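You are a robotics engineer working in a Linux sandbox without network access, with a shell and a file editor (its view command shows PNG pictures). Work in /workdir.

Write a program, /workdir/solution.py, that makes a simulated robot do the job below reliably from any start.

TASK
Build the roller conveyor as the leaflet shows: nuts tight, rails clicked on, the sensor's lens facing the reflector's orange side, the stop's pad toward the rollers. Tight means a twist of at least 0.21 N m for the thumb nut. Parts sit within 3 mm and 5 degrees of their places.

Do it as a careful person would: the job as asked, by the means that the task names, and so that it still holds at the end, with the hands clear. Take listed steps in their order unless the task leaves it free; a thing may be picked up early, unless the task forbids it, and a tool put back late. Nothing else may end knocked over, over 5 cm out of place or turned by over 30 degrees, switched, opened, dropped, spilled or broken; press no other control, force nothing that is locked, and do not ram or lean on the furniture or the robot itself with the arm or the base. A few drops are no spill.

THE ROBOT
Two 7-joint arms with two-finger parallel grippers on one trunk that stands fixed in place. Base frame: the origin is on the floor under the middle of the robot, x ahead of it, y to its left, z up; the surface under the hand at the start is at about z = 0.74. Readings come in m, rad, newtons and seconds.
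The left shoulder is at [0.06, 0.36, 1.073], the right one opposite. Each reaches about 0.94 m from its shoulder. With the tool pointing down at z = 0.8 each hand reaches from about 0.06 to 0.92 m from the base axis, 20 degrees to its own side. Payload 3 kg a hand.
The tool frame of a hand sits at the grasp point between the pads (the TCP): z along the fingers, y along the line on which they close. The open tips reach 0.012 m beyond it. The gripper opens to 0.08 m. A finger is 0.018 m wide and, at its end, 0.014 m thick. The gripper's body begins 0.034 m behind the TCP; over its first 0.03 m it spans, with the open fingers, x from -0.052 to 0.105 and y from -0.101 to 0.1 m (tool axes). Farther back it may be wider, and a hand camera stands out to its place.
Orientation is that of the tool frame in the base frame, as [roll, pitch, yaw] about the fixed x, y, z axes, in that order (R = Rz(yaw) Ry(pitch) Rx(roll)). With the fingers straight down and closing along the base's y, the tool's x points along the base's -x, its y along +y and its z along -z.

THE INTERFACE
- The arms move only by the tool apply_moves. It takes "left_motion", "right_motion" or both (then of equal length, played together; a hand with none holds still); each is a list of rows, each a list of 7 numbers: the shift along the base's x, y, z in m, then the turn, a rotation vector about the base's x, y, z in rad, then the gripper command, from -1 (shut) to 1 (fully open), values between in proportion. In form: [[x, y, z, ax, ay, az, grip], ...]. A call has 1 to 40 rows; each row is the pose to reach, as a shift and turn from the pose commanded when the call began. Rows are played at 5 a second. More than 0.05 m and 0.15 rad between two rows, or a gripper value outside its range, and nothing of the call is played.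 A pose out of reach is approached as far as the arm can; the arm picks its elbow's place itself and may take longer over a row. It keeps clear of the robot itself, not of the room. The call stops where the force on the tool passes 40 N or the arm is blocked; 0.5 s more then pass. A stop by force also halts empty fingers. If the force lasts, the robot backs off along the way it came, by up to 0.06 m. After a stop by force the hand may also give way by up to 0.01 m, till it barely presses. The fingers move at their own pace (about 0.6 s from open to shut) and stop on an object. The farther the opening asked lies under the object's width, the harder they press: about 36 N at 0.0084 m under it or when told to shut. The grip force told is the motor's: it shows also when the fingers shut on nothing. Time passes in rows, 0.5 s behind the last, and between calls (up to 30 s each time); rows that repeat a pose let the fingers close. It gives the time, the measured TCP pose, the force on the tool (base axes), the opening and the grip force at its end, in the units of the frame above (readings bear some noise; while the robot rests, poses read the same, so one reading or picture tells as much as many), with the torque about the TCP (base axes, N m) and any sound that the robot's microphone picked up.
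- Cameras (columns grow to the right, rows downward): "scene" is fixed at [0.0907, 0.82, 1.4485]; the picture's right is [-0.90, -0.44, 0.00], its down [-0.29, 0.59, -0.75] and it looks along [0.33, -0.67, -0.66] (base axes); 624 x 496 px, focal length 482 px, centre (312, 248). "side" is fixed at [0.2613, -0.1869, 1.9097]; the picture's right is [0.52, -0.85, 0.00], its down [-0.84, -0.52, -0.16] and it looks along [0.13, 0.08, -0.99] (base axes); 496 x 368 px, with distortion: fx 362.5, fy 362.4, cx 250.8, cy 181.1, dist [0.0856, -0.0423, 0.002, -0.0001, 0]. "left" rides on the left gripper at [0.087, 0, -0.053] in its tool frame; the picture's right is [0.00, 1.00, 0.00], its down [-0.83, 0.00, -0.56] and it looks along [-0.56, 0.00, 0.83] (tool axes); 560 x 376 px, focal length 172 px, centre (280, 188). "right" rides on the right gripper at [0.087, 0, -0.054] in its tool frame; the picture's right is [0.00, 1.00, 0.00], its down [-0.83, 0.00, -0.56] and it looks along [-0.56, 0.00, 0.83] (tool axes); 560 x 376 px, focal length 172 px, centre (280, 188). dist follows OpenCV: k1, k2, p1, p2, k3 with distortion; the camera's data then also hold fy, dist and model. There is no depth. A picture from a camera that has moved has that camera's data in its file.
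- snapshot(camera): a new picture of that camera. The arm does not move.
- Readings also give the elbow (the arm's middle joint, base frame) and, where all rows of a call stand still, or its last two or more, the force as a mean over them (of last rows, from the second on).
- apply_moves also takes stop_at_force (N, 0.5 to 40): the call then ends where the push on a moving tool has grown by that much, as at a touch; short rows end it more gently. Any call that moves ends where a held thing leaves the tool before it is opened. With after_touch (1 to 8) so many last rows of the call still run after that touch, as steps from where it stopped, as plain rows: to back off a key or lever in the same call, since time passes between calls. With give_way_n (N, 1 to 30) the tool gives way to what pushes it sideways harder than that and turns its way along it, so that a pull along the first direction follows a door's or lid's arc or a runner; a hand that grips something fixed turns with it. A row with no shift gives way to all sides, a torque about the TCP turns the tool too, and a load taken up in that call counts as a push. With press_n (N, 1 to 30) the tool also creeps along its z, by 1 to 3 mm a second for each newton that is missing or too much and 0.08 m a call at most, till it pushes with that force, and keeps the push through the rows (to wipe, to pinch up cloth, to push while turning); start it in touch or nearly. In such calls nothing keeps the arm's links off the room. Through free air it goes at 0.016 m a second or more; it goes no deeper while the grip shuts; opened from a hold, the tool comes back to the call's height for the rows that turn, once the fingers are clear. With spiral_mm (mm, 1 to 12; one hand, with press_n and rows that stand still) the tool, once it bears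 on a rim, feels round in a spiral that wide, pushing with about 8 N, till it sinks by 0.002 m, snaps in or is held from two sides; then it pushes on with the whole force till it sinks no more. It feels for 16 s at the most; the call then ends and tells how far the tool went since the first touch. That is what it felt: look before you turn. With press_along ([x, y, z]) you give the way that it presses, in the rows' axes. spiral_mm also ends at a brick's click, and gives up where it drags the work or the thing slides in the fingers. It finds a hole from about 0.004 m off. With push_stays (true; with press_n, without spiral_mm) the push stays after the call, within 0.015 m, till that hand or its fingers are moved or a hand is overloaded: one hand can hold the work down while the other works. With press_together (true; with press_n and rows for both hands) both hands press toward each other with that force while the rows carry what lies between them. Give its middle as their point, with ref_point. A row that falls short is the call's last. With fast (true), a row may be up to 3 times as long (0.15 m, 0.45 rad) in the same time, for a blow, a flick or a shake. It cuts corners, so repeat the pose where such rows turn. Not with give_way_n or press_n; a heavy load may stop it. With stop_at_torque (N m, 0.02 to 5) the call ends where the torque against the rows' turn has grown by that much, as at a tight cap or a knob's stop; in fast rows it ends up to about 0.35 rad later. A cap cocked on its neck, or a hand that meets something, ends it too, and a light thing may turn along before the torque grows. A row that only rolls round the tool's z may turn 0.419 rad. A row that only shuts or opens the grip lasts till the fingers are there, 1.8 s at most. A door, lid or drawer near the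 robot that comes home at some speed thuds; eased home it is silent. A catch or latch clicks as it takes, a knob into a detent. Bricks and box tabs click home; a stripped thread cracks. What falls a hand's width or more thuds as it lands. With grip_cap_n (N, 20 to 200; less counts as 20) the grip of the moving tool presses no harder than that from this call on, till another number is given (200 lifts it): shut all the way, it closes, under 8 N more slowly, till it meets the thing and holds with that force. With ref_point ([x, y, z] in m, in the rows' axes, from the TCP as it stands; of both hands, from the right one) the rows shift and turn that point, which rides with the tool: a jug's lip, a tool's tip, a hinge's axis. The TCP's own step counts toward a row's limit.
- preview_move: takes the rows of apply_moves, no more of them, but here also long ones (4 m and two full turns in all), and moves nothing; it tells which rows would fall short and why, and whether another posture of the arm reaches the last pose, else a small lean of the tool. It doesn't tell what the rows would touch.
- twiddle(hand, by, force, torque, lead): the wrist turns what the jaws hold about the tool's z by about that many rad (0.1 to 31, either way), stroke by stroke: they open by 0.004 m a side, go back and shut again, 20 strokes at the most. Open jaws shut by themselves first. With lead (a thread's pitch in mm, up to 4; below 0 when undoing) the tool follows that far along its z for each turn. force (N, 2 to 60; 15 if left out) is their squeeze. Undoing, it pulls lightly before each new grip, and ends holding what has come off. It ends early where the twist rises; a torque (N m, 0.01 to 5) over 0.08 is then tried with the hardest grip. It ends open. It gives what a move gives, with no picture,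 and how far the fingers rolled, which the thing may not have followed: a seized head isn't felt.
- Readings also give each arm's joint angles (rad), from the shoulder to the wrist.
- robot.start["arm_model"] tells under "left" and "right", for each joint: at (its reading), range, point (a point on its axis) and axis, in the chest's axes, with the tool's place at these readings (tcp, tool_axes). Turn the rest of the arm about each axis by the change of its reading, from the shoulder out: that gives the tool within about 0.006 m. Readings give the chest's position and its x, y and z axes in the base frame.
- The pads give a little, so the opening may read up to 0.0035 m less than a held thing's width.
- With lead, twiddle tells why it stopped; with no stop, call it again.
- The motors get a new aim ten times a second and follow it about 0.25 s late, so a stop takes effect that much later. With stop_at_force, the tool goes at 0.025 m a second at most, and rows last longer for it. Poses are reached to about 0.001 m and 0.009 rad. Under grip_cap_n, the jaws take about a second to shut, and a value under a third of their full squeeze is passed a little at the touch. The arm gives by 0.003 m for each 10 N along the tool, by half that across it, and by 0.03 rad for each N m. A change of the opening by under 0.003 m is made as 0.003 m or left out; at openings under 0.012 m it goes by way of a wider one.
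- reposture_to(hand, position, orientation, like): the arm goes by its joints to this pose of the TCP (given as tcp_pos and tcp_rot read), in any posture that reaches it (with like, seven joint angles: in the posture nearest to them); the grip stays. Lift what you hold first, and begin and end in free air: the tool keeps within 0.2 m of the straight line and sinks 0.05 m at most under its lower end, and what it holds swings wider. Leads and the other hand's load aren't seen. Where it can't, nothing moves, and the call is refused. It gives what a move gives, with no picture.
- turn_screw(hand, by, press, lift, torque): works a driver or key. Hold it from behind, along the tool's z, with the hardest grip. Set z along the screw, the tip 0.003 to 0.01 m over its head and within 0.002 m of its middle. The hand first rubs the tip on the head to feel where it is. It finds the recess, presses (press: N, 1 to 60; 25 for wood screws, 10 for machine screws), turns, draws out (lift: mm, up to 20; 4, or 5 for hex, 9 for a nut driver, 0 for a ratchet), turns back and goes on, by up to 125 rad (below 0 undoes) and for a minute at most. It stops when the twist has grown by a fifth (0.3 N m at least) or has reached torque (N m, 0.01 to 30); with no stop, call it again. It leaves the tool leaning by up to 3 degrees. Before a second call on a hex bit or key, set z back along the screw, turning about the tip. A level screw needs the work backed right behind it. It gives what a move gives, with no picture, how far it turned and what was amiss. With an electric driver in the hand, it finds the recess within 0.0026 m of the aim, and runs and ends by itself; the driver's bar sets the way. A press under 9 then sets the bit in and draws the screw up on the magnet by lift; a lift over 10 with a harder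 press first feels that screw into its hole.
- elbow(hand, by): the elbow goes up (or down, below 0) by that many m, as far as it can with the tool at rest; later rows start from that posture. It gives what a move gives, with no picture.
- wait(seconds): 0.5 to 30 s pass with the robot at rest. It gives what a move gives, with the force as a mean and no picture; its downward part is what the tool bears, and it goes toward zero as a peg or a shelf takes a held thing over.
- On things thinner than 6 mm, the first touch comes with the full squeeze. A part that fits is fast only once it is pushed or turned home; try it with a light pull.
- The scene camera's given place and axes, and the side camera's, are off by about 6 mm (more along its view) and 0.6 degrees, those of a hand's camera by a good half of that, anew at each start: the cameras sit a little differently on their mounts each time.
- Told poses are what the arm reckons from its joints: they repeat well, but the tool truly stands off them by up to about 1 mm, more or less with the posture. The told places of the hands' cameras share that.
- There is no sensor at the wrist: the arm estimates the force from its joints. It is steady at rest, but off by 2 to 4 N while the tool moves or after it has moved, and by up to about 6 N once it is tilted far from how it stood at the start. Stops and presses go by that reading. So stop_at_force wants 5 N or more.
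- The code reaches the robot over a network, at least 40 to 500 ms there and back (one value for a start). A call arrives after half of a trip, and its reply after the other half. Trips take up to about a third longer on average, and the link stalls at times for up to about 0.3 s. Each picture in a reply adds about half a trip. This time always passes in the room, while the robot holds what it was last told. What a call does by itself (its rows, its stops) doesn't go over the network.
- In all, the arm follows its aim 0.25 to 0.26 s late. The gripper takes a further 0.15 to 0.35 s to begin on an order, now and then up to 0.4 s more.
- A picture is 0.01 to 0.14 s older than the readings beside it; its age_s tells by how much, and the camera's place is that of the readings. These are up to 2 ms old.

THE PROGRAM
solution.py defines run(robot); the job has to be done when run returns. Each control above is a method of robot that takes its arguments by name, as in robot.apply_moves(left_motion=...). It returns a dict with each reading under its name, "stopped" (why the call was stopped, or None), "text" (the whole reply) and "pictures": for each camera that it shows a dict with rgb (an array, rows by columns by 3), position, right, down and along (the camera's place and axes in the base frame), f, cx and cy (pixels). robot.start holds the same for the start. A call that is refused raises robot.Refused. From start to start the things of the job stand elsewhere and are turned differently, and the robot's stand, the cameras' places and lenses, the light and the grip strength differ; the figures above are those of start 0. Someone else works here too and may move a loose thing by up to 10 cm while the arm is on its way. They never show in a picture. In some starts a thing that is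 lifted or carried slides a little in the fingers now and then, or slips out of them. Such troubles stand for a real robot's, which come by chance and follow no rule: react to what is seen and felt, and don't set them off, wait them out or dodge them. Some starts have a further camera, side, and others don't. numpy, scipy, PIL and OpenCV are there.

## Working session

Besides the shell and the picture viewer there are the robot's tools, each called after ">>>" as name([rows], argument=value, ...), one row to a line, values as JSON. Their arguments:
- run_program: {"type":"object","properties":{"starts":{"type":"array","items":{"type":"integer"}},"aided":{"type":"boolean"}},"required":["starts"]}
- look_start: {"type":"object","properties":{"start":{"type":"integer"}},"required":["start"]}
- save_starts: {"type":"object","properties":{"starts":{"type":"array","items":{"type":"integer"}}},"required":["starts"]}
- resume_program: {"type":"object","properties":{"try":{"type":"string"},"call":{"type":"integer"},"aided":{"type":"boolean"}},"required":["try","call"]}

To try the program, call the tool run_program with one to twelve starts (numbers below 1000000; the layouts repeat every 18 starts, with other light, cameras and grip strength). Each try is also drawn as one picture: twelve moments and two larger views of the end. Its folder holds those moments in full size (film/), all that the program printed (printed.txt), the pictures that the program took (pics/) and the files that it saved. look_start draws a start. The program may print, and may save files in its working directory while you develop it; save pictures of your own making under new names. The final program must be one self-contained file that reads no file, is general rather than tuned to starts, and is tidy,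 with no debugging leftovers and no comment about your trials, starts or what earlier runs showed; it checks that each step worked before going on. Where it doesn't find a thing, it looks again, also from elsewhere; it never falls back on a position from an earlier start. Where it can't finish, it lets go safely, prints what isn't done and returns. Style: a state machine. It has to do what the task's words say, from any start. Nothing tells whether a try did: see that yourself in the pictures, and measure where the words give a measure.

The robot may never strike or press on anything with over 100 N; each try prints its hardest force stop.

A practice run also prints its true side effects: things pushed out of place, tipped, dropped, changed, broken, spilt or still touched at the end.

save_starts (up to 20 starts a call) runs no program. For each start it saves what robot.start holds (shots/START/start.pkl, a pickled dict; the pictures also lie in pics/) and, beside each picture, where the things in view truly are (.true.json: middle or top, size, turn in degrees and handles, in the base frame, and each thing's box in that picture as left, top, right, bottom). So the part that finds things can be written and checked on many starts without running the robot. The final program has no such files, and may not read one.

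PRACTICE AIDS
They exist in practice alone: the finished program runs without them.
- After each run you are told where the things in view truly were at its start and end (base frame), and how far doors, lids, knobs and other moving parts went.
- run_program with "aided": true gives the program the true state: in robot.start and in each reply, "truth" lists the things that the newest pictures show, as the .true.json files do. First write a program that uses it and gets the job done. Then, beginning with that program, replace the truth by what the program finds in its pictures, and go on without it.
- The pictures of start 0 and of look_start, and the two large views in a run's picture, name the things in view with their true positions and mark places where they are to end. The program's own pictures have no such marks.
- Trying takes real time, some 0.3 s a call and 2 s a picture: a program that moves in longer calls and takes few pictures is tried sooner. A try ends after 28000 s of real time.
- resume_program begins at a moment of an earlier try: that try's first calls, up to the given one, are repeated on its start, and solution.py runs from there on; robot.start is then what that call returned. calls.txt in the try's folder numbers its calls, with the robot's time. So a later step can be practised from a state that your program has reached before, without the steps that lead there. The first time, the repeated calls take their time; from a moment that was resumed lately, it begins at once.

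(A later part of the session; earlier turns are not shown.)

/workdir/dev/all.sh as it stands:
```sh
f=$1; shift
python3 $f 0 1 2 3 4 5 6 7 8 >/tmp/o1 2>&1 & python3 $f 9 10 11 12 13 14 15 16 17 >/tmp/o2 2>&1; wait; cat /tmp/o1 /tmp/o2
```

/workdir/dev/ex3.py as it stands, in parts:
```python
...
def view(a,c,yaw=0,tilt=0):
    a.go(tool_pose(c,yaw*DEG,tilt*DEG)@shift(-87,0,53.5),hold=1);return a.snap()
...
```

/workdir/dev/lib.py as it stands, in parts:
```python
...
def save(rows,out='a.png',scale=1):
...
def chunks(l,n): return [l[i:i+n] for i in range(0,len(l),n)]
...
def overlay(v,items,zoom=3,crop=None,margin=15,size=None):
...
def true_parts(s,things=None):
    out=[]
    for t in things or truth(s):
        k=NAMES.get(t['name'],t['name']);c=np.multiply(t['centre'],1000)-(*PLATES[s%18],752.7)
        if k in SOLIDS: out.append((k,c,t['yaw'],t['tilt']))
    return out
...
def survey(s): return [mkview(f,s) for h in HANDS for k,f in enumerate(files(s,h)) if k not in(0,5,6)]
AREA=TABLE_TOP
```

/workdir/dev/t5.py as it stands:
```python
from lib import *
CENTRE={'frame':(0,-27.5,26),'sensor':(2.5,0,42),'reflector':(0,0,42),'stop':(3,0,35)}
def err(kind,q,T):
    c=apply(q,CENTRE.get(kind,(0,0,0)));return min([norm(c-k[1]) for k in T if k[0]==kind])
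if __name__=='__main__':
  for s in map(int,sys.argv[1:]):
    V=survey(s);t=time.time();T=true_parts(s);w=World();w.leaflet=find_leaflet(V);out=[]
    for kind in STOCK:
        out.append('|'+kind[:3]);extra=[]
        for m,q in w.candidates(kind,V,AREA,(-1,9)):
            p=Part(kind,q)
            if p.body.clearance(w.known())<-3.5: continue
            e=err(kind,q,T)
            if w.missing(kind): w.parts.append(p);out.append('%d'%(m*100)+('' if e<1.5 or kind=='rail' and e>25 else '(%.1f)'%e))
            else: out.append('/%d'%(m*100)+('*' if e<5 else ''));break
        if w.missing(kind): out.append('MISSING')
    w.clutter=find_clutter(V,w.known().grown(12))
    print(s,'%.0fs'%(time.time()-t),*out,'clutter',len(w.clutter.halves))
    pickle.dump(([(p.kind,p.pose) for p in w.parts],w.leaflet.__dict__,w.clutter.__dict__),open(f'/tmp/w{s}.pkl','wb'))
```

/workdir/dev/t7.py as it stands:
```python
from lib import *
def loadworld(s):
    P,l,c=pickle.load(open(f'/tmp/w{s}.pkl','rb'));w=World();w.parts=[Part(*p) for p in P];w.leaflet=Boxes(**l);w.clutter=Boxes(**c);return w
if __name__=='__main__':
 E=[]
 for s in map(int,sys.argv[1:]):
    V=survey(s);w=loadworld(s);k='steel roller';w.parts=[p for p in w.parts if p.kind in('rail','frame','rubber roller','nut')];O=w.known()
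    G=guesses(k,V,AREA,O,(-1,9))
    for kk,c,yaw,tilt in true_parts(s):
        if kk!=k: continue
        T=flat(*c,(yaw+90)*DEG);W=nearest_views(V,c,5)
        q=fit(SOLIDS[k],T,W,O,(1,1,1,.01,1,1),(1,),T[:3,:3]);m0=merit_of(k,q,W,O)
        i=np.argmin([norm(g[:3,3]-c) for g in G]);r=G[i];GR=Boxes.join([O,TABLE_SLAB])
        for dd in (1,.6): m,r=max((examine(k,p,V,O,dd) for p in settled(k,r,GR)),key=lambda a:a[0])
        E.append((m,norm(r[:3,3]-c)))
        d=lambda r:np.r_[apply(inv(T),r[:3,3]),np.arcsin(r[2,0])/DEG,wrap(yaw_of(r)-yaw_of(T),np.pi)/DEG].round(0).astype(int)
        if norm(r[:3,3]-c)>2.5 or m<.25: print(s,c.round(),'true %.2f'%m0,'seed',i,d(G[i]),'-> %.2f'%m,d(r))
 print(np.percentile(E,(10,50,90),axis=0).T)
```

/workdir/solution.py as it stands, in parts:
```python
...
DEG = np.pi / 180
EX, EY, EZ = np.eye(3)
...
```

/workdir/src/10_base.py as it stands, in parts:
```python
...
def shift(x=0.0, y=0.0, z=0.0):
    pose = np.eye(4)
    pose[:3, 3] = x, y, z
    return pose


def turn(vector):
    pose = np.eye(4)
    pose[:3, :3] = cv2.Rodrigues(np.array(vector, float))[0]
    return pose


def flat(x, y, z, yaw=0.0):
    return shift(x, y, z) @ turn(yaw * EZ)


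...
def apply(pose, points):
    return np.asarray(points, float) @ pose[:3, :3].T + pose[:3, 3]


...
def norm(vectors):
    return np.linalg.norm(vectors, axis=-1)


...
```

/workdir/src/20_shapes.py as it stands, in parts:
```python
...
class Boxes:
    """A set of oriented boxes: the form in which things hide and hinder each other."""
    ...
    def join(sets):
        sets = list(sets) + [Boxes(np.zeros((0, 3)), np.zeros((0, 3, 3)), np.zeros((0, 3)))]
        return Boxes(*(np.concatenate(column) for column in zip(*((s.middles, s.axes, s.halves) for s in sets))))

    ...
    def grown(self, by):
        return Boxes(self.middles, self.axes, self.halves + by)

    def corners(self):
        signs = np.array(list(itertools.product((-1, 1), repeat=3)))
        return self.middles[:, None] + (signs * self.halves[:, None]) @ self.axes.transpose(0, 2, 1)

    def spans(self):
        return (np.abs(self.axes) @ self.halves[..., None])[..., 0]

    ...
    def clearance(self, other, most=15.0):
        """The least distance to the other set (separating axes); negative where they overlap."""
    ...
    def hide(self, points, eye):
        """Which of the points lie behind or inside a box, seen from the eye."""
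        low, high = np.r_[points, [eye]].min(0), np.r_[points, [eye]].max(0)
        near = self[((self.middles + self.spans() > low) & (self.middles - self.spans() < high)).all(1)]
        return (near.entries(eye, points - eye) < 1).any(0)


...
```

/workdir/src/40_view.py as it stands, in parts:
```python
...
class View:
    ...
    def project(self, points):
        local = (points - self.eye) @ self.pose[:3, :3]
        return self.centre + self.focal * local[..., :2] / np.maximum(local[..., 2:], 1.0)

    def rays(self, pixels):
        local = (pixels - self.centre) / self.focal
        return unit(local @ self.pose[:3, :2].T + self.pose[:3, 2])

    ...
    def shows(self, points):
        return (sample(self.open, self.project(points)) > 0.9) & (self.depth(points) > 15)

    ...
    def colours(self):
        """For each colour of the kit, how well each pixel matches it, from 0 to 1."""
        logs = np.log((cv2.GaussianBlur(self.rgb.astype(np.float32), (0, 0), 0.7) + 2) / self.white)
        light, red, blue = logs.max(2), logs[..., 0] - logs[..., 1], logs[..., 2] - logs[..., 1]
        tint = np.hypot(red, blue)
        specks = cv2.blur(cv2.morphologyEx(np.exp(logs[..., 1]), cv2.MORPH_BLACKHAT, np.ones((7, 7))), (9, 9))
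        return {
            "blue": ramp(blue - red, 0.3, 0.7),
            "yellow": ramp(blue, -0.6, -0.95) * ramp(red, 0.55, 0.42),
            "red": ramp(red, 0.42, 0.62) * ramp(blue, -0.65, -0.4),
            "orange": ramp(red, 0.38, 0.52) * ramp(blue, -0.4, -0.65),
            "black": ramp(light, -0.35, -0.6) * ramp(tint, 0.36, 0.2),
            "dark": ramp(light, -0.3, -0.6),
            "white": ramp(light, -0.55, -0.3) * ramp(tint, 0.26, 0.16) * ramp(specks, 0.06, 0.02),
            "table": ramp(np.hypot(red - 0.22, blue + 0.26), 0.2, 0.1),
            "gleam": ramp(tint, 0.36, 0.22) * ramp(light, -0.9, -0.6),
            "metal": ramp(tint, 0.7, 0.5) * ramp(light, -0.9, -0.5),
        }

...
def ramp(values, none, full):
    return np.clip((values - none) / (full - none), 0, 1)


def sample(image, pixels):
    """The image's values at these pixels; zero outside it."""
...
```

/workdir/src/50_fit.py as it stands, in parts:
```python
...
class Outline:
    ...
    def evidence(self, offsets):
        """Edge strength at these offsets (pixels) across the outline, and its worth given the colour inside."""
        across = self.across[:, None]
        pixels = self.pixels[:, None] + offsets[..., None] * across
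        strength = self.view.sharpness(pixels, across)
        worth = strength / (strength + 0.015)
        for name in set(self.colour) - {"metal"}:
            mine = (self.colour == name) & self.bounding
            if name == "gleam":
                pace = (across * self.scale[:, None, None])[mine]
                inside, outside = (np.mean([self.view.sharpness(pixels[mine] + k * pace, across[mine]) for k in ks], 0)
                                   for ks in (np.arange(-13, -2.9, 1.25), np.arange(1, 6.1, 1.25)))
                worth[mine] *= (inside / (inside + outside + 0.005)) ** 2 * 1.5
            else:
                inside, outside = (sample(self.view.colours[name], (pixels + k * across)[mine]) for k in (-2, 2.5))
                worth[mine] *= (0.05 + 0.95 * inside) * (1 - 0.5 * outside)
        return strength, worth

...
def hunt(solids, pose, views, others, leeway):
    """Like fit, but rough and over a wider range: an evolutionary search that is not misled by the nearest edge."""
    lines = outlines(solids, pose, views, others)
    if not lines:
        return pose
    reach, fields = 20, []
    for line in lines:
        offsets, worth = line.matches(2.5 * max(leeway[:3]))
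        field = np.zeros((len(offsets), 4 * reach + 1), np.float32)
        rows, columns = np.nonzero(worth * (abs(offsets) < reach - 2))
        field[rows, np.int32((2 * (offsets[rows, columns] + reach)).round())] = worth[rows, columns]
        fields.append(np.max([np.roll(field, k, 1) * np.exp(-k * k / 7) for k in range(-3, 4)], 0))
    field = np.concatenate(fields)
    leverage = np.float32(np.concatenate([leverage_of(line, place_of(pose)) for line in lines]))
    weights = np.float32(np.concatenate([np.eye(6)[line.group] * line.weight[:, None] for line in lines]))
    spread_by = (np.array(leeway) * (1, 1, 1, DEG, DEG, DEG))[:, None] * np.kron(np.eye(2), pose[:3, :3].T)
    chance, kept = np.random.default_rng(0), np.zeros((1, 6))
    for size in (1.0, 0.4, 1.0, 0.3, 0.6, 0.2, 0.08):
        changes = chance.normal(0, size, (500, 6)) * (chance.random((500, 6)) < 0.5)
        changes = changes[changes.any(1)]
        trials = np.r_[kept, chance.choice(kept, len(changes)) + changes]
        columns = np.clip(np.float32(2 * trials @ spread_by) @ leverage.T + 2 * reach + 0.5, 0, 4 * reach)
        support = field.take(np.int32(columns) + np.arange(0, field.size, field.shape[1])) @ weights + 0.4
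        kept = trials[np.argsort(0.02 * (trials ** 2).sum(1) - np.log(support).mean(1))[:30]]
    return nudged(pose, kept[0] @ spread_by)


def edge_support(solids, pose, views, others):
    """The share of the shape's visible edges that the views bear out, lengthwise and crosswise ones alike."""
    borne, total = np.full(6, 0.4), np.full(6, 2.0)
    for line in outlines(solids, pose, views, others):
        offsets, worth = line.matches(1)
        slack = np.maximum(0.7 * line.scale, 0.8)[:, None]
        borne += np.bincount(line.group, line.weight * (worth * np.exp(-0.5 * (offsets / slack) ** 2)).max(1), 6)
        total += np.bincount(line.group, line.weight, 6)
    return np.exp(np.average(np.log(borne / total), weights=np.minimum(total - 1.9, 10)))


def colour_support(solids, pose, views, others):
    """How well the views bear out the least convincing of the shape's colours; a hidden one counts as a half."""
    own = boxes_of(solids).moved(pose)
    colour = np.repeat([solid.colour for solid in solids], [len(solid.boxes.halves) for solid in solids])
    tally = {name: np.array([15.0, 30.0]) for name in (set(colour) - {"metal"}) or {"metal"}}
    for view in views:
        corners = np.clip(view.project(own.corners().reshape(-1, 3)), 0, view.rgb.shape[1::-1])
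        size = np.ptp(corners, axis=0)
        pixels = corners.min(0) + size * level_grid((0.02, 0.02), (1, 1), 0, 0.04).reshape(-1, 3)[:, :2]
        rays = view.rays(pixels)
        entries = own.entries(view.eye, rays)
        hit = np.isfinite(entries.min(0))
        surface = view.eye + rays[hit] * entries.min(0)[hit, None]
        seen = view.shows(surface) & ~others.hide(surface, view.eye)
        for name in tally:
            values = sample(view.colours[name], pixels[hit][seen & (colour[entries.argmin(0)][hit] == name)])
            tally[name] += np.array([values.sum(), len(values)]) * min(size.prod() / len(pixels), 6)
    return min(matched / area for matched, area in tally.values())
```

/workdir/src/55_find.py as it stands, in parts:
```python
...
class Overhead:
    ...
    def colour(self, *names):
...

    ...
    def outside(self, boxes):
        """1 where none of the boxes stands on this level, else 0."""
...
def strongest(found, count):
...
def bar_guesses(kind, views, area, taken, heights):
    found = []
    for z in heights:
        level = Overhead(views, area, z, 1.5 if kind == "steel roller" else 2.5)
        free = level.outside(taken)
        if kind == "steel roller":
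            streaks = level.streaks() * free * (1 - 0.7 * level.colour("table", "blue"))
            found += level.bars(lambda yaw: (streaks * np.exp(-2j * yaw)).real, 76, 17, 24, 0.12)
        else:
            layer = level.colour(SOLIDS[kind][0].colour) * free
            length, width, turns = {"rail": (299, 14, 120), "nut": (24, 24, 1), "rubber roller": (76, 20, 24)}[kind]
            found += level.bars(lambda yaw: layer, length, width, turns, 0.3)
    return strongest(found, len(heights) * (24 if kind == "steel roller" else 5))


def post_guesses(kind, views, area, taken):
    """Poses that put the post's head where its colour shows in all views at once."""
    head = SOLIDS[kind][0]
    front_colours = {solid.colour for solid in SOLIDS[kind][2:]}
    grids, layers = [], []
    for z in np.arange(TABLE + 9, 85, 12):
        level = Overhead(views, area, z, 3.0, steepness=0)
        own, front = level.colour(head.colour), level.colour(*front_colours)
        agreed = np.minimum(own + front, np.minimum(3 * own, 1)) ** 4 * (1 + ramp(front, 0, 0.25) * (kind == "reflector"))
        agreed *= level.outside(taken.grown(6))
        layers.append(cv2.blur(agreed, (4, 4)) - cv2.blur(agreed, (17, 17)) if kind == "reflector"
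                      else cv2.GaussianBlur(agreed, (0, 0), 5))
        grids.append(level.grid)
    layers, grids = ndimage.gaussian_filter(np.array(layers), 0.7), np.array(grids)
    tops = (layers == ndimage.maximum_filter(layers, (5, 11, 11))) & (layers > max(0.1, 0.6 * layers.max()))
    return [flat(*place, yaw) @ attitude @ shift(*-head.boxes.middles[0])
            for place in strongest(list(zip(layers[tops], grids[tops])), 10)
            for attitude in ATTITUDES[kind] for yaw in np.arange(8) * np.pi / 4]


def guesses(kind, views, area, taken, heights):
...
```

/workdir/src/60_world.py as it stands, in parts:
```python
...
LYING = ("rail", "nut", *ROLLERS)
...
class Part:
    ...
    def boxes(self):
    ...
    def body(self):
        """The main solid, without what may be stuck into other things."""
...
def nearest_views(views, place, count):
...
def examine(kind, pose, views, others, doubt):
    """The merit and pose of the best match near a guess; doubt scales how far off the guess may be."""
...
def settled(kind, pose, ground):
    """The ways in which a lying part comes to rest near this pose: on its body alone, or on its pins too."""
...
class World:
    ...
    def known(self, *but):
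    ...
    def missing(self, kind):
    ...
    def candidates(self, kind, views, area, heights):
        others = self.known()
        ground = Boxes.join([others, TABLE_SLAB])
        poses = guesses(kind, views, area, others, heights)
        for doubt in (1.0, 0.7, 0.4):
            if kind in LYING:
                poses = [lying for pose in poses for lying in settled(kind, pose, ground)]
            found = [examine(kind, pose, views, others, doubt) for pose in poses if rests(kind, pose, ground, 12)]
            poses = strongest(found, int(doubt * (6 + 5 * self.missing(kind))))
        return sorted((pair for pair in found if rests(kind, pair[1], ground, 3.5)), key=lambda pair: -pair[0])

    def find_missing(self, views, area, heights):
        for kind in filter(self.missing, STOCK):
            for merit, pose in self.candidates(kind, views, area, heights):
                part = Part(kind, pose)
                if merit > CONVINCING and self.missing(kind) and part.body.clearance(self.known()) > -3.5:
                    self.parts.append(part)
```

```bash
cd /workdir && python3 - <<'EOF'
p='/workdir/src/40_view.py';s=open(p).read()
s=s.replace('''            "white": ramp(light, -0.55, -0.3) * ramp(tint, 0.26, 0.16) * ramp(specks, 0.06, 0.02),''','''            "white": white,
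            "plain": white * ramp(specks, 0.07, 0.025),''').replace("        specks =","        white = ramp(light, -0.55, -0.3) * ramp(tint, 0.28, 0.18)\n        specks =")
open(p,'w').write(s)
p='/workdir/src/55_find.py';s=open(p).read()
s=s.replace("level.colour(head.colour),",'level.colour(head.colour.replace("white", "plain")),')
open(p,'w').write(s)
p='/workdir/src/50_fit.py';s=open(p).read()
i=s.index('        rays = view.rays(pixels)');j=s.index('    return min(matched')
s=s[:i]+'''        rays = view.rays(pixels + np.array([[[1.5, 0]], [[-0.75, 1.3]], [[-0.75, -1.3]]]))
        entries = np.array([own.entries(view.eye, bundle) for bundle in rays])
        names, distance = colour[entries.argmin(1)], entries.min(1)
        inner = np.flatnonzero(np.isfinite(distance).all(0) & (names == names[0]).all(0))
        surface = view.eye + rays[0, inner] * distance[0, inner, None]
        seen = inner[view.shows(surface) & ~others.hide(surface, view.eye)]
        for name in tally:
            values = sample(view.colours[name], pixels[seen][names[0, seen] == name])
            tally[name] += np.array([values.sum(), len(values)]) * min(size.prod() / len(pixels), 6)
'''+s[j:]
s=s.replace("np.array([15.0, 30.0])","np.array([12.0, 20.0])").replace("a hidden one counts as a half","a hidden one is left in doubt")
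s=s.replace("weights=np.minimum(total - 1.9, 10)","weights=np.sqrt(total - 1.99)")
open(p,'w').write(s)
EOF
cd dev; cat > t8.py <<'EOF'
from t7 import *
from t5 import CENTRE
for s,k in ((0,'sensor'),(5,'steel roller'),(0,'steel roller'),(4,'reflector'),(7,'reflector'),(8,'reflector'),(9,'reflector'),(15,'reflector')):
    V=survey(s);w=loadworld(s);old=[p for p in w.parts if p.kind==k];w.parts=[p for p in w.parts if p.kind!=k];O=w.known();T=[c for kk,c,_,_ in true_parts(s) if kk==k]
    if k=='steel roller': T=[c for c in T if abs(c[2]-3.3)<1]
    G=guesses(k,V,AREA,O,(-1,9));C=CENTRE.get(k,(0,0,0))
    print(s,k,T)
    if k in POSTS: print('  seeds',[tuple(apply(g,SOLIDS[k][0].boxes.middles[0]).astype(int).tolist()) for g in G[::48]])
    F=w.candidates(k,V,AREA,(-1,9))
    if k not in POSTS: F=[f for f in F if norm(f[1][:3,3]-T[0])<40]
    for m,q in F[:2]:
        W=nearest_views(V,apply(q,SOLIDS[k][0].boxes.middles[0]),5)
        print('  %.2f'%m,apply(q,C),q[2,:3],'e%.2f c%.2f'%(edge_support(SOLIDS[k],q,W,O),colour_support(SOLIDS[k],q,W,O)))
    if k=='steel roller':
        for g in G:
            if norm(g[:3,3]-T[0])<20:
                for p in settled(k,g,Boxes.join([O,TABLE_SLAB])): print('   settled',p[:3,3],p[2,0],Part(k,p).body.clearance(O))
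EOF
python3 t8.py
```

```text
0 sensor [array([-189. ,  -33. ,   10.3])]
  seeds [(-213, -43, 8), (342, 419, -3)]
  0.22 [-234.66  -53.73    3.93] [0.99 0.1  0.14] e0.28 c0.61
  0.21 [-233.7   -53.67   -2.17] [-0.99 -0.04  0.12] e0.28 c0.60
5 steel roller [array([   1. , -309. ,    3.3])]
   settled [   6.  -308.5    3.3] 0.0 -1.2807660968144923
   settled [  10.5 -307.     3.3] 0.0 -1.5699999522666985e-08
   settled [  -1.5  -311.5     4.96] -0.044954506581481736 -4.3062096286874265
   settled [  -1.5 -311.5    3.3] 0.0 -4.000000015689552
0 steel roller [array([ -75. , -293. ,    3.3])]
  0.27 [ -75.1  -293.63    3.32] [-0.  0.  1.] e0.27 c1.00
  0.26 [ -75.12 -293.79    3.44] [-0.  0.  1.] e0.26 c1.00
   settled [ -70.5 -292.     3.3] 0.0 -2.5700000350070695e-08
   settled [ -69.  -289.     3.3] 0.0 -1.5699999522666985e-08
4 reflector [array([-123. ,  180. ,   29.3])]
  seeds [(-120, 182, 56), (-3, -463, 56), (-6, -304, 80), (246, 251, 80), (270, -367, -3), (270, -484, -3), (9, 320, 80), (312, -355, 32), (258, -346, 80), (216, -397, 56)]
  0.24 [-123.5   180.37   28.77] [ 0.   -0.01  1.  ] e0.40 c0.37
  0.24 [-123.51  180.39   28.77] [ 0.01 -0.01  1.  ] e0.39 c0.37
7 reflector [array([-128. , -191. ,   29.3])]
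  seeds [(195, 185, 80), (-123, -184, 56), (201, -286, 80), (-57, -406, 80), (240, -286, 80), (345, -289, 32), (195, -373, 80), (363, 176, -3), (183, -469, 80), (240, -490, 80)]
  0.21 [-127.78 -191.39   28.91] [-0.  0.  1.] e0.37 c0.31
  0.17 [ 214.21 -285.67   80.21] [0.22 0.97 0.02] e0.22 c0.60
8 reflector [array([-148. , -197. ,   29.3])]
  seeds [(429, 248, -3), (195, -265, 80), (189, 161, 80), (219, 236, 80), (213, -355, 80), (-144, -196, 44), (243, 239, 80), (270, -481, -3), (330, 242, 80), (216, 164, 32)]
  0.23 [312.33 259.65  80.24] [-0.01 -1.    0.01] e0.30 c0.60
  0.23 [312.33 259.65  80.24] [0.01 1.   0.01] e0.30 c0.60
9 reflector [array([ -58. , -208. ,   29.3])]
  seeds [(-54, -205, 56), (312, 227, 80), (204, 224, 80), (171, 143, 80), (270, -481, -3), (213, -349, 80), (174, -247, 80), (198, -382, 80), (240, -445, 8), (297, -238, 80)]
  0.34 [309.12 252.93  72.93] [-0.32  0.93 -0.17] e0.44 c0.60
  0.20 [285.87 217.74  80.58] [-0.33 -0.94 -0.02] e0.26 c0.60
15 reflector [array([132. , -64. ,  29.3])]
  seeds [(129, -58, 56), (243, -385, 80), (315, -352, 20), (336, -388, -3), (-69, 380, 80), (267, -481, -3), (240, -448, 8), (240, -433, 80), (204, 149, 20), (270, -367, -3)]
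  0.30 [132.21 -63.7   28.83] [ 0.01 -0.    1.  ] e0.39 c0.60
  0.30 [132.22 -63.7   28.83] [ 0.01 -0.    1.  ] e0.39 c0.60
```

```bash
cd /workdir && python3 - <<'EOF'
p='/workdir/src/55_find.py';s=open(p).read()
s=s.replace("np.arange(TABLE + 9, 85, 12)","np.arange(TABLE + 9, 70, 10)")
s=s.replace("agreed *= level.outside(taken.grown(6))","agreed *= level.outside(taken.grown(6)) * ramp(level.cover - np.max(level.weights, 0), 0.2, 1)")
open(p,'w').write(s)
EOF
cd dev; cat > t8.py <<'EOF'
from t7 import *
from t5 import CENTRE
rows=[]
for s,k in ((0,'sensor'),(4,'reflector'),(7,'reflector'),(8,'reflector'),(9,'reflector'),(10,'sensor')):
    V=survey(s);w=loadworld(s);w.parts=[p for p in w.parts if p.kind!=k];O=w.known();T=[c for kk,c,_,_ in true_parts(s) if kk==k]
    C=CENTRE.get(k,(0,0,0))
    F=w.candidates(k,V,AREA,(-1,9));print(s,['%.2f(%d)'%(m,norm(apply(q,C)-T[0])) for m,q in F])
    if s==0:
        F=[examine(k,flat(-189,-33,9,y*DEG)@turn(99*DEG*EY)@turn(np.pi*EZ)@shift(-3.5,0,-42),V,O,1) for y in (-156,24)];print(F[0],Part(k,F[0][1]).boxes.clearance(Boxes.join([O,TABLE_SLAB])),Part(k,F[0][1]).body.clearance(O))
    m,q=F[0];W=nearest_views(V,apply(q,SOLIDS[k][0].boxes.middles[0]),5)
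    print([round(colour_support(SOLIDS[k],q,[v],O),2) for v in W])
    rows.append([overlay(v,[(SOLIDS[k],q)],size=190) for v in W])
save([sum(r,[]) for r in chunks(rows,2)])
EOF
python3 t8.py
```

```text
0 ['0.25(50)', '0.22(50)', '0.20(6)', '0.20(50)', '0.18(7)', '0.15(30)', '0.14(12)']
(np.float64(0.4064014999378641), array([[  -0.17,   -0.4 ,   -0.9 , -151.08],
       [  -0.  ,    0.91,   -0.41,  -15.95],
       [   0.99,   -0.07,   -0.16,   13.86],
       [   0.  ,    0.  ,    0.  ,    1.  ]])) -3.040915400220932 -0.2312990536245607
[np.float64(0.69), np.float64(0.43), np.float64(0.78), np.float64(0.78), np.float64(0.76)]
4 ['0.24(0)', '0.18(469)', '0.16(417)', '0.13(751)']
[np.float64(0.38), np.float64(0.6), np.float64(0.6), np.float64(0.6), np.float64(0.6)]
7 ['0.20(0)', '0.17(197)', '0.16(183)']
[np.float64(0.31), np.float64(0.6), np.float64(0.6), np.float64(0.6), np.float64(0.6)]
8 ['0.15(0)', '0.15(0)', '0.15(482)', '0.14(542)']
[np.float64(0.27), np.float64(0.6), np.float64(0.15), np.float64(0.6)]
9 ['0.12(360)', '0.11(0)', '0.11(363)']
[np.float64(0.6), np.float64(0.6), np.float64(0.6), np.float64(0.6)]
10 ['0.27(0)', '0.27(0)', '0.14(4)', '0.13(4)', '0.06(4)', '0.06(4)', '0.04(2)']
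[np.float64(0.6), np.float64(0.6), np.float64(0.6), np.float64(0.6), np.float64(0.6)]
```

View /workdir/v/a.png

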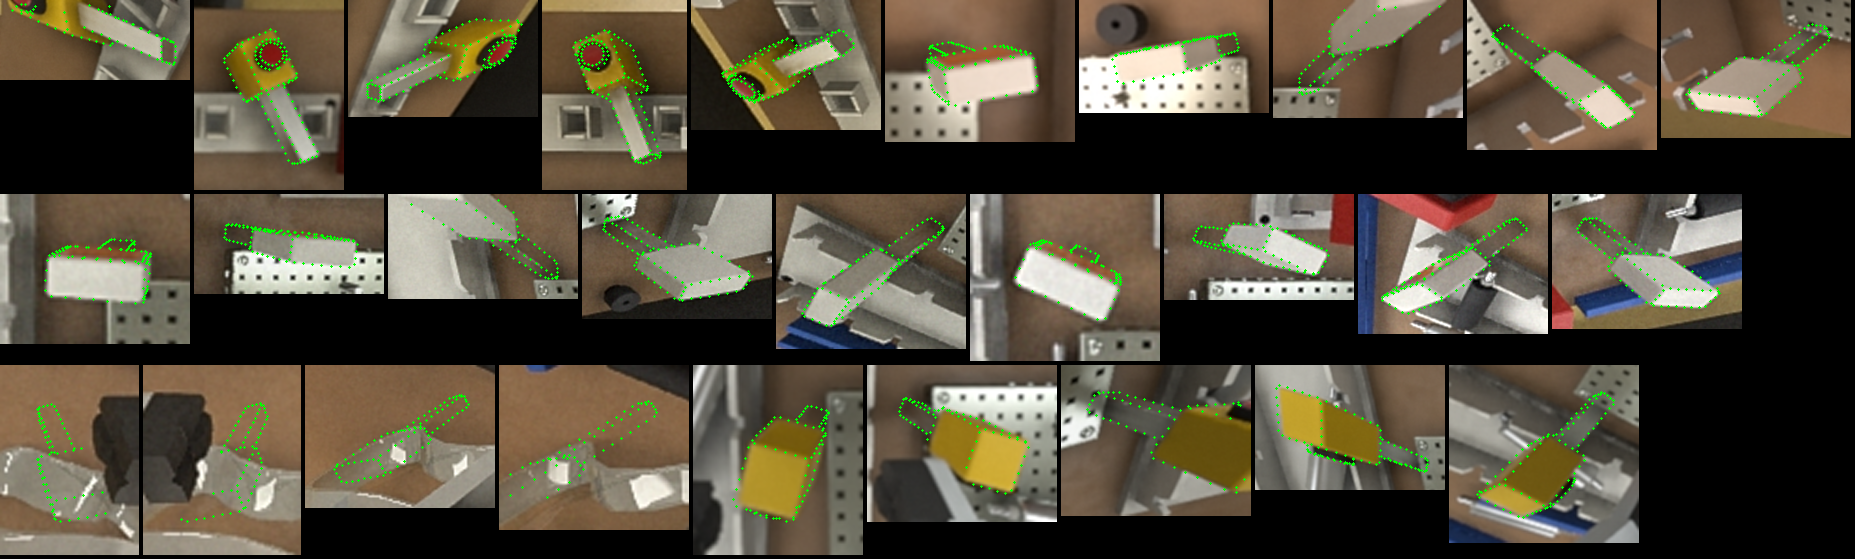

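```bash
cd /workdir && python3 - <<'EOF'
p='/workdir/src/50_fit.py';s=open(p).read()
s=s.replace('''        surface = view.eye + rays[0, inner]''','''        inner = inner[np.ptp(distance[:, inner], axis=0) < 5 * distance[0, inner] / view.focal]
        surface = view.eye + rays[0, inner]''')
s=s.replace("(1 - 0.5 * outside)",'(1 - (0.15 if name == "white" else 0.5) * outside)')
s=s.replace("np.random.default_rng(0), np.zeros((1, 6))","np.random.default_rng(len(field)), np.zeros((1, 6))")
open(p,'w').write(s)
p='/workdir/src/55_find.py';s=open(p).read()
s=s.replace("np.arange(8) * np.pi / 4]","np.arange(12) * np.pi / 6]").replace("grids[tops])), 10)","grids[tops])), 6)")
open(p,'w').write(s)
p='/workdir/src/60_world.py';s=open(p).read()
i=s.index('        poses = guesses');j=s.index('    def find_missing')
s=s[:i]+'''        poses, found = guesses(kind, views, area, others, heights), []
        for doubts in ((1.0, 0.4) if kind in ROLLERS else (1.0,), (1.0,), (0.4,)):
            if kind in LYING:
                poses = [lying for pose in poses for lying in settled(kind, pose, ground)]
            found += [examine(kind, pose, views, others, doubt)
                      for pose in poses if rests(kind, pose, ground, 12) for doubt in doubts]
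            poses = strongest([pair for pair in found if rests(kind, pair[1], ground, 6)], 3 + 4 * self.missing(kind))
        return sorted((pair for pair in found if rests(kind, pair[1], ground, 3)), key=lambda pair: -pair[0])

'''+s[j:]
open(p,'w').write(s)
EOF
cd dev; sh all.sh t5.py | sed 's/|fra.*|sen/|sen/'
```

```text
0 30s |sen 40 |sto 53 |nut 46 43 /7 |ste 44 42 27 27 25 23(16.9) /19 |ref 50 clutter 3
1 30s |sen 32 |sto 41 |nut 50 43 /3 |ste 45 44 40 33 33 32(1.9) /18 |ref 49 clutter 3
2 28s |sen 41 |sto 40 |nut 46 45 /7 |ste 43 41 40 36(1.5) 29(2.2) 29 /18 |ref 47 clutter 3
3 36s |sen 36 |sto 37 |nut 51 44 /7 |ste 47 45(1.8) 45 41 39 37 /19 |ref 17(581.8) /14 clutter 3
4 37s |sen 47 |sto 42 |nut 48 27 /4 |ste 42 39 36 33 28 27 /16 |ref 32 /18 clutter 3
5 35s |sen 35 |sto 40 |nut 47 23 /9 |ste 49 40 39 36(1.6) 34 32 /17 |ref 38 /16 clutter 3
6 41s |sen 44(1.6) |sto 42 |nut 45 31 /6 |ste 50 48 39 37 36(1.8) 35(1.8) /19 |ref 42 /19 clutter 3
7 41s |sen 44 |sto 42 |nut 50 43 /5 |ste 45 43 39 38(1.7) 36 31 /18 |ref 32 /14 clutter 3
8 40s |sen 37 |sto 40 |nut 52 50 /6 |ste 40 35 35 32 27 26(2.2) /20 |ref 34 /16 clutter 3
9 33s |sen 34(1.6) |sto 43 |nut 46 46 /7 |ste 42 42 37 36(1.6) 33 26(1.9) /19 |ref 27 /13 clutter 3
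10 36s |sen 28 |sto 37 |nut 52 49 /5 |ste 40 39 37 34 30 29(1.5) /17 |ref 30 /15 clutter 3
11 30s |sen 39 |sto 41 |nut 49 45 /3 |ste 46 44 40 38 38 26(1.7) /19 |ref 51(1.7) clutter 3
12 31s |sen 36 |sto 35 |nut 51 40 /9 |ste 41 41 40 38 36 34 /17 |ref 38 /14 clutter 3
13 29s |sen 41 |sto 40 |nut 50 49 /7 |ste 44 40 39(1.6) 38 38 27 /19 |ref 48 clutter 3
14 36s |sen 43 |sto 36(1.6) |nut 46 42 /9 |ste 43 41 37 37 34 32 /17 |ref 40 /17 clutter 3
15 55s |sen 42 |sto 40 |nut 60 48 /6 |ste 45 44 42 33 29 27 /22 |ref 32 /16 clutter 3
16 34s |sen 35 |sto 42 |nut 56 44 /11 |ste 39 33 33(3.0) 32 29(1.5) 26(1.7) /19 |ref 39 clutter 3
17 37s |sen 33 |sto 39 |nut 55 36 /5 |ste 41 41 38 36 31 30 /20 |ref 42 /17 clutter 3
```

```bash
cd /workdir/dev; cat > t8.py <<'EOF'
from t7 import *
from t5 import CENTRE
for s,k in ((3,'reflector'),):
    V=survey(s);w=loadworld(s);w.parts=[p for p in w.parts if p.kind!=k];O=w.known();T=[c for kk,c,_,_ in true_parts(s) if kk==k]
    G=guesses(k,V,AREA,O,(-1,9))
    print(T,[tuple(apply(g,SOLIDS[k][0].boxes.middles[0]).astype(int).tolist()) for g in G[::72]])
    c=T[0]+(0,0,25)
    for v in V:
        if v.shows(c[None])[0]: print(v.eye.round(),v.project(c).round(),[sample(v.colours[n],v.project(c[None])) for n in('plain','orange')],O.hide(c[None],v.eye))
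for s in (0,3,9,15): w=loadworld(s);print(np.c_[w.clutter.middles,w.clutter.spans()].round(), w.leaflet.corners()[0,[0,2]].round())
EOF
python3 t8.py
```

```text
[array([-220. ,  -69. ,   29.3])] [(-219, -67, 66), (252, -454, 66), (228, -442, 26), (264, -370, 6), (225, 161, 26), (294, -358, -3)]
[-23.  75. 180.] [ 98. 233.] [array([1.], dtype=float32), array([0.], dtype=float32)] [False]
[ 27.  42. 180.] [294. 291.] [array([1.], dtype=float32), array([0.], dtype=float32)] [False]
[-153.   94.  238.] [124. 112.] [array([1.], dtype=float32), array([0.], dtype=float32)] [False]
[ -51. -129.  191.] [480. 151.] [array([1.], dtype=float32), array([0.], dtype=float32)] [False]
[  3. -85. 191.] [324. 256.] [array([1.], dtype=float32), array([0.], dtype=float32)] [False]
[-194. -377.  252.] [554. 148.] [array([1.], dtype=float32), array([0.], dtype=float32)] [False]
[-194. -207.  252.] [402. 147.] [array([1.], dtype=float32), array([0.], dtype=float32)] [False]
[[ 338. -434.   20.  106.   94.   32.]
 [ -25.  250.   20.  150.   49.   32.]
 [ 334.  471.   20.   34.   99.   32.]] [[ 243. -133.  -12.]
 [ 174.  284.  -12.]]
[[ 350. -425.   20.  117.  113.   32.]
 [   6.  413.   20.  152.   96.   32.]
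 [ 374.  447.   20.   86.  133.   32.]] [[ 238. -211.  -12.]
 [ 238.  218.  -12.]]
[[ 312. -424.   20.   69.   93.   32.]
 [  24.  383.   20.  150.   49.   32.]
 [ 363.  446.   20.   69.  128.   32.]] [[ 183. -216.  -12.]
 [ 217.  214.  -12.]]
[[ 334. -426.   20.   94.   88.   32.]
 [ 374.  446.   20.   84.  132.   32.]
 [ -99.  385.   20.  161.   89.   32.]] [[ 217. -235.  -12.]
 [ 217.  197.  -12.]]
```

```bash
cd /workdir/dev; cut -c1-50 /tmp/o1 | head -5; sed -i 's/rests(kind, pose, ground, 12) for/rests(kind, pose, ground, 16) for/' ../src/60_world.py; cat > t8.py <<'EOF'
from t7 import *
V=survey(3);w=loadworld(3);w.parts=[]
print([(round(m,2),q[:3,3].round()) for m,q in w.candidates('frame',V,AREA,())[:14]])
EOF
python3 t8.py
```

```text
0 30s |fra 58 58 /58* |rai 63 59 |rub 42 31 /9 |se
1 30s |fra 60 60 /60* |rai 75 67 |rub 53 48 /11 |s
2 28s |fra 55 55 /55* |rai 71 71 |rub 48(1.5) 48 /
3 36s |fra 57 57 /57* |rai 67 64 |rub 58 45 /13 |s
4 37s |fra 55 55 /55* |rai 65 61 |rub 48 45 /9 |se
[(np.float64(0.58), array([  3., 234., -13.])), (np.float64(0.58), array([  3., 234., -13.])), (np.float64(0.58), array([  3., 234., -13.])), (np.float64(0.58), array([  3., 234., -13.])), (np.float64(0.55), array([ 13., 388., -13.])), (np.float64(0.55), array([ 13., 388., -13.])), (np.float64(0.55), array([ 13., 388., -13.])), (np.float64(0.55), array([ 13., 388., -13.])), (np.float64(0.51), array([-32., 232., -13.])), (np.float64(0.51), array([-32., 232., -13.])), (np.float64(0.51), array([-32., 232., -13.])), (np.float64(0.51), array([-32., 232., -13.])), (np.float64(0.38), array([-20., 372., -13.])), (np.float64(0.38), array([-20., 372., -13.]))]
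```

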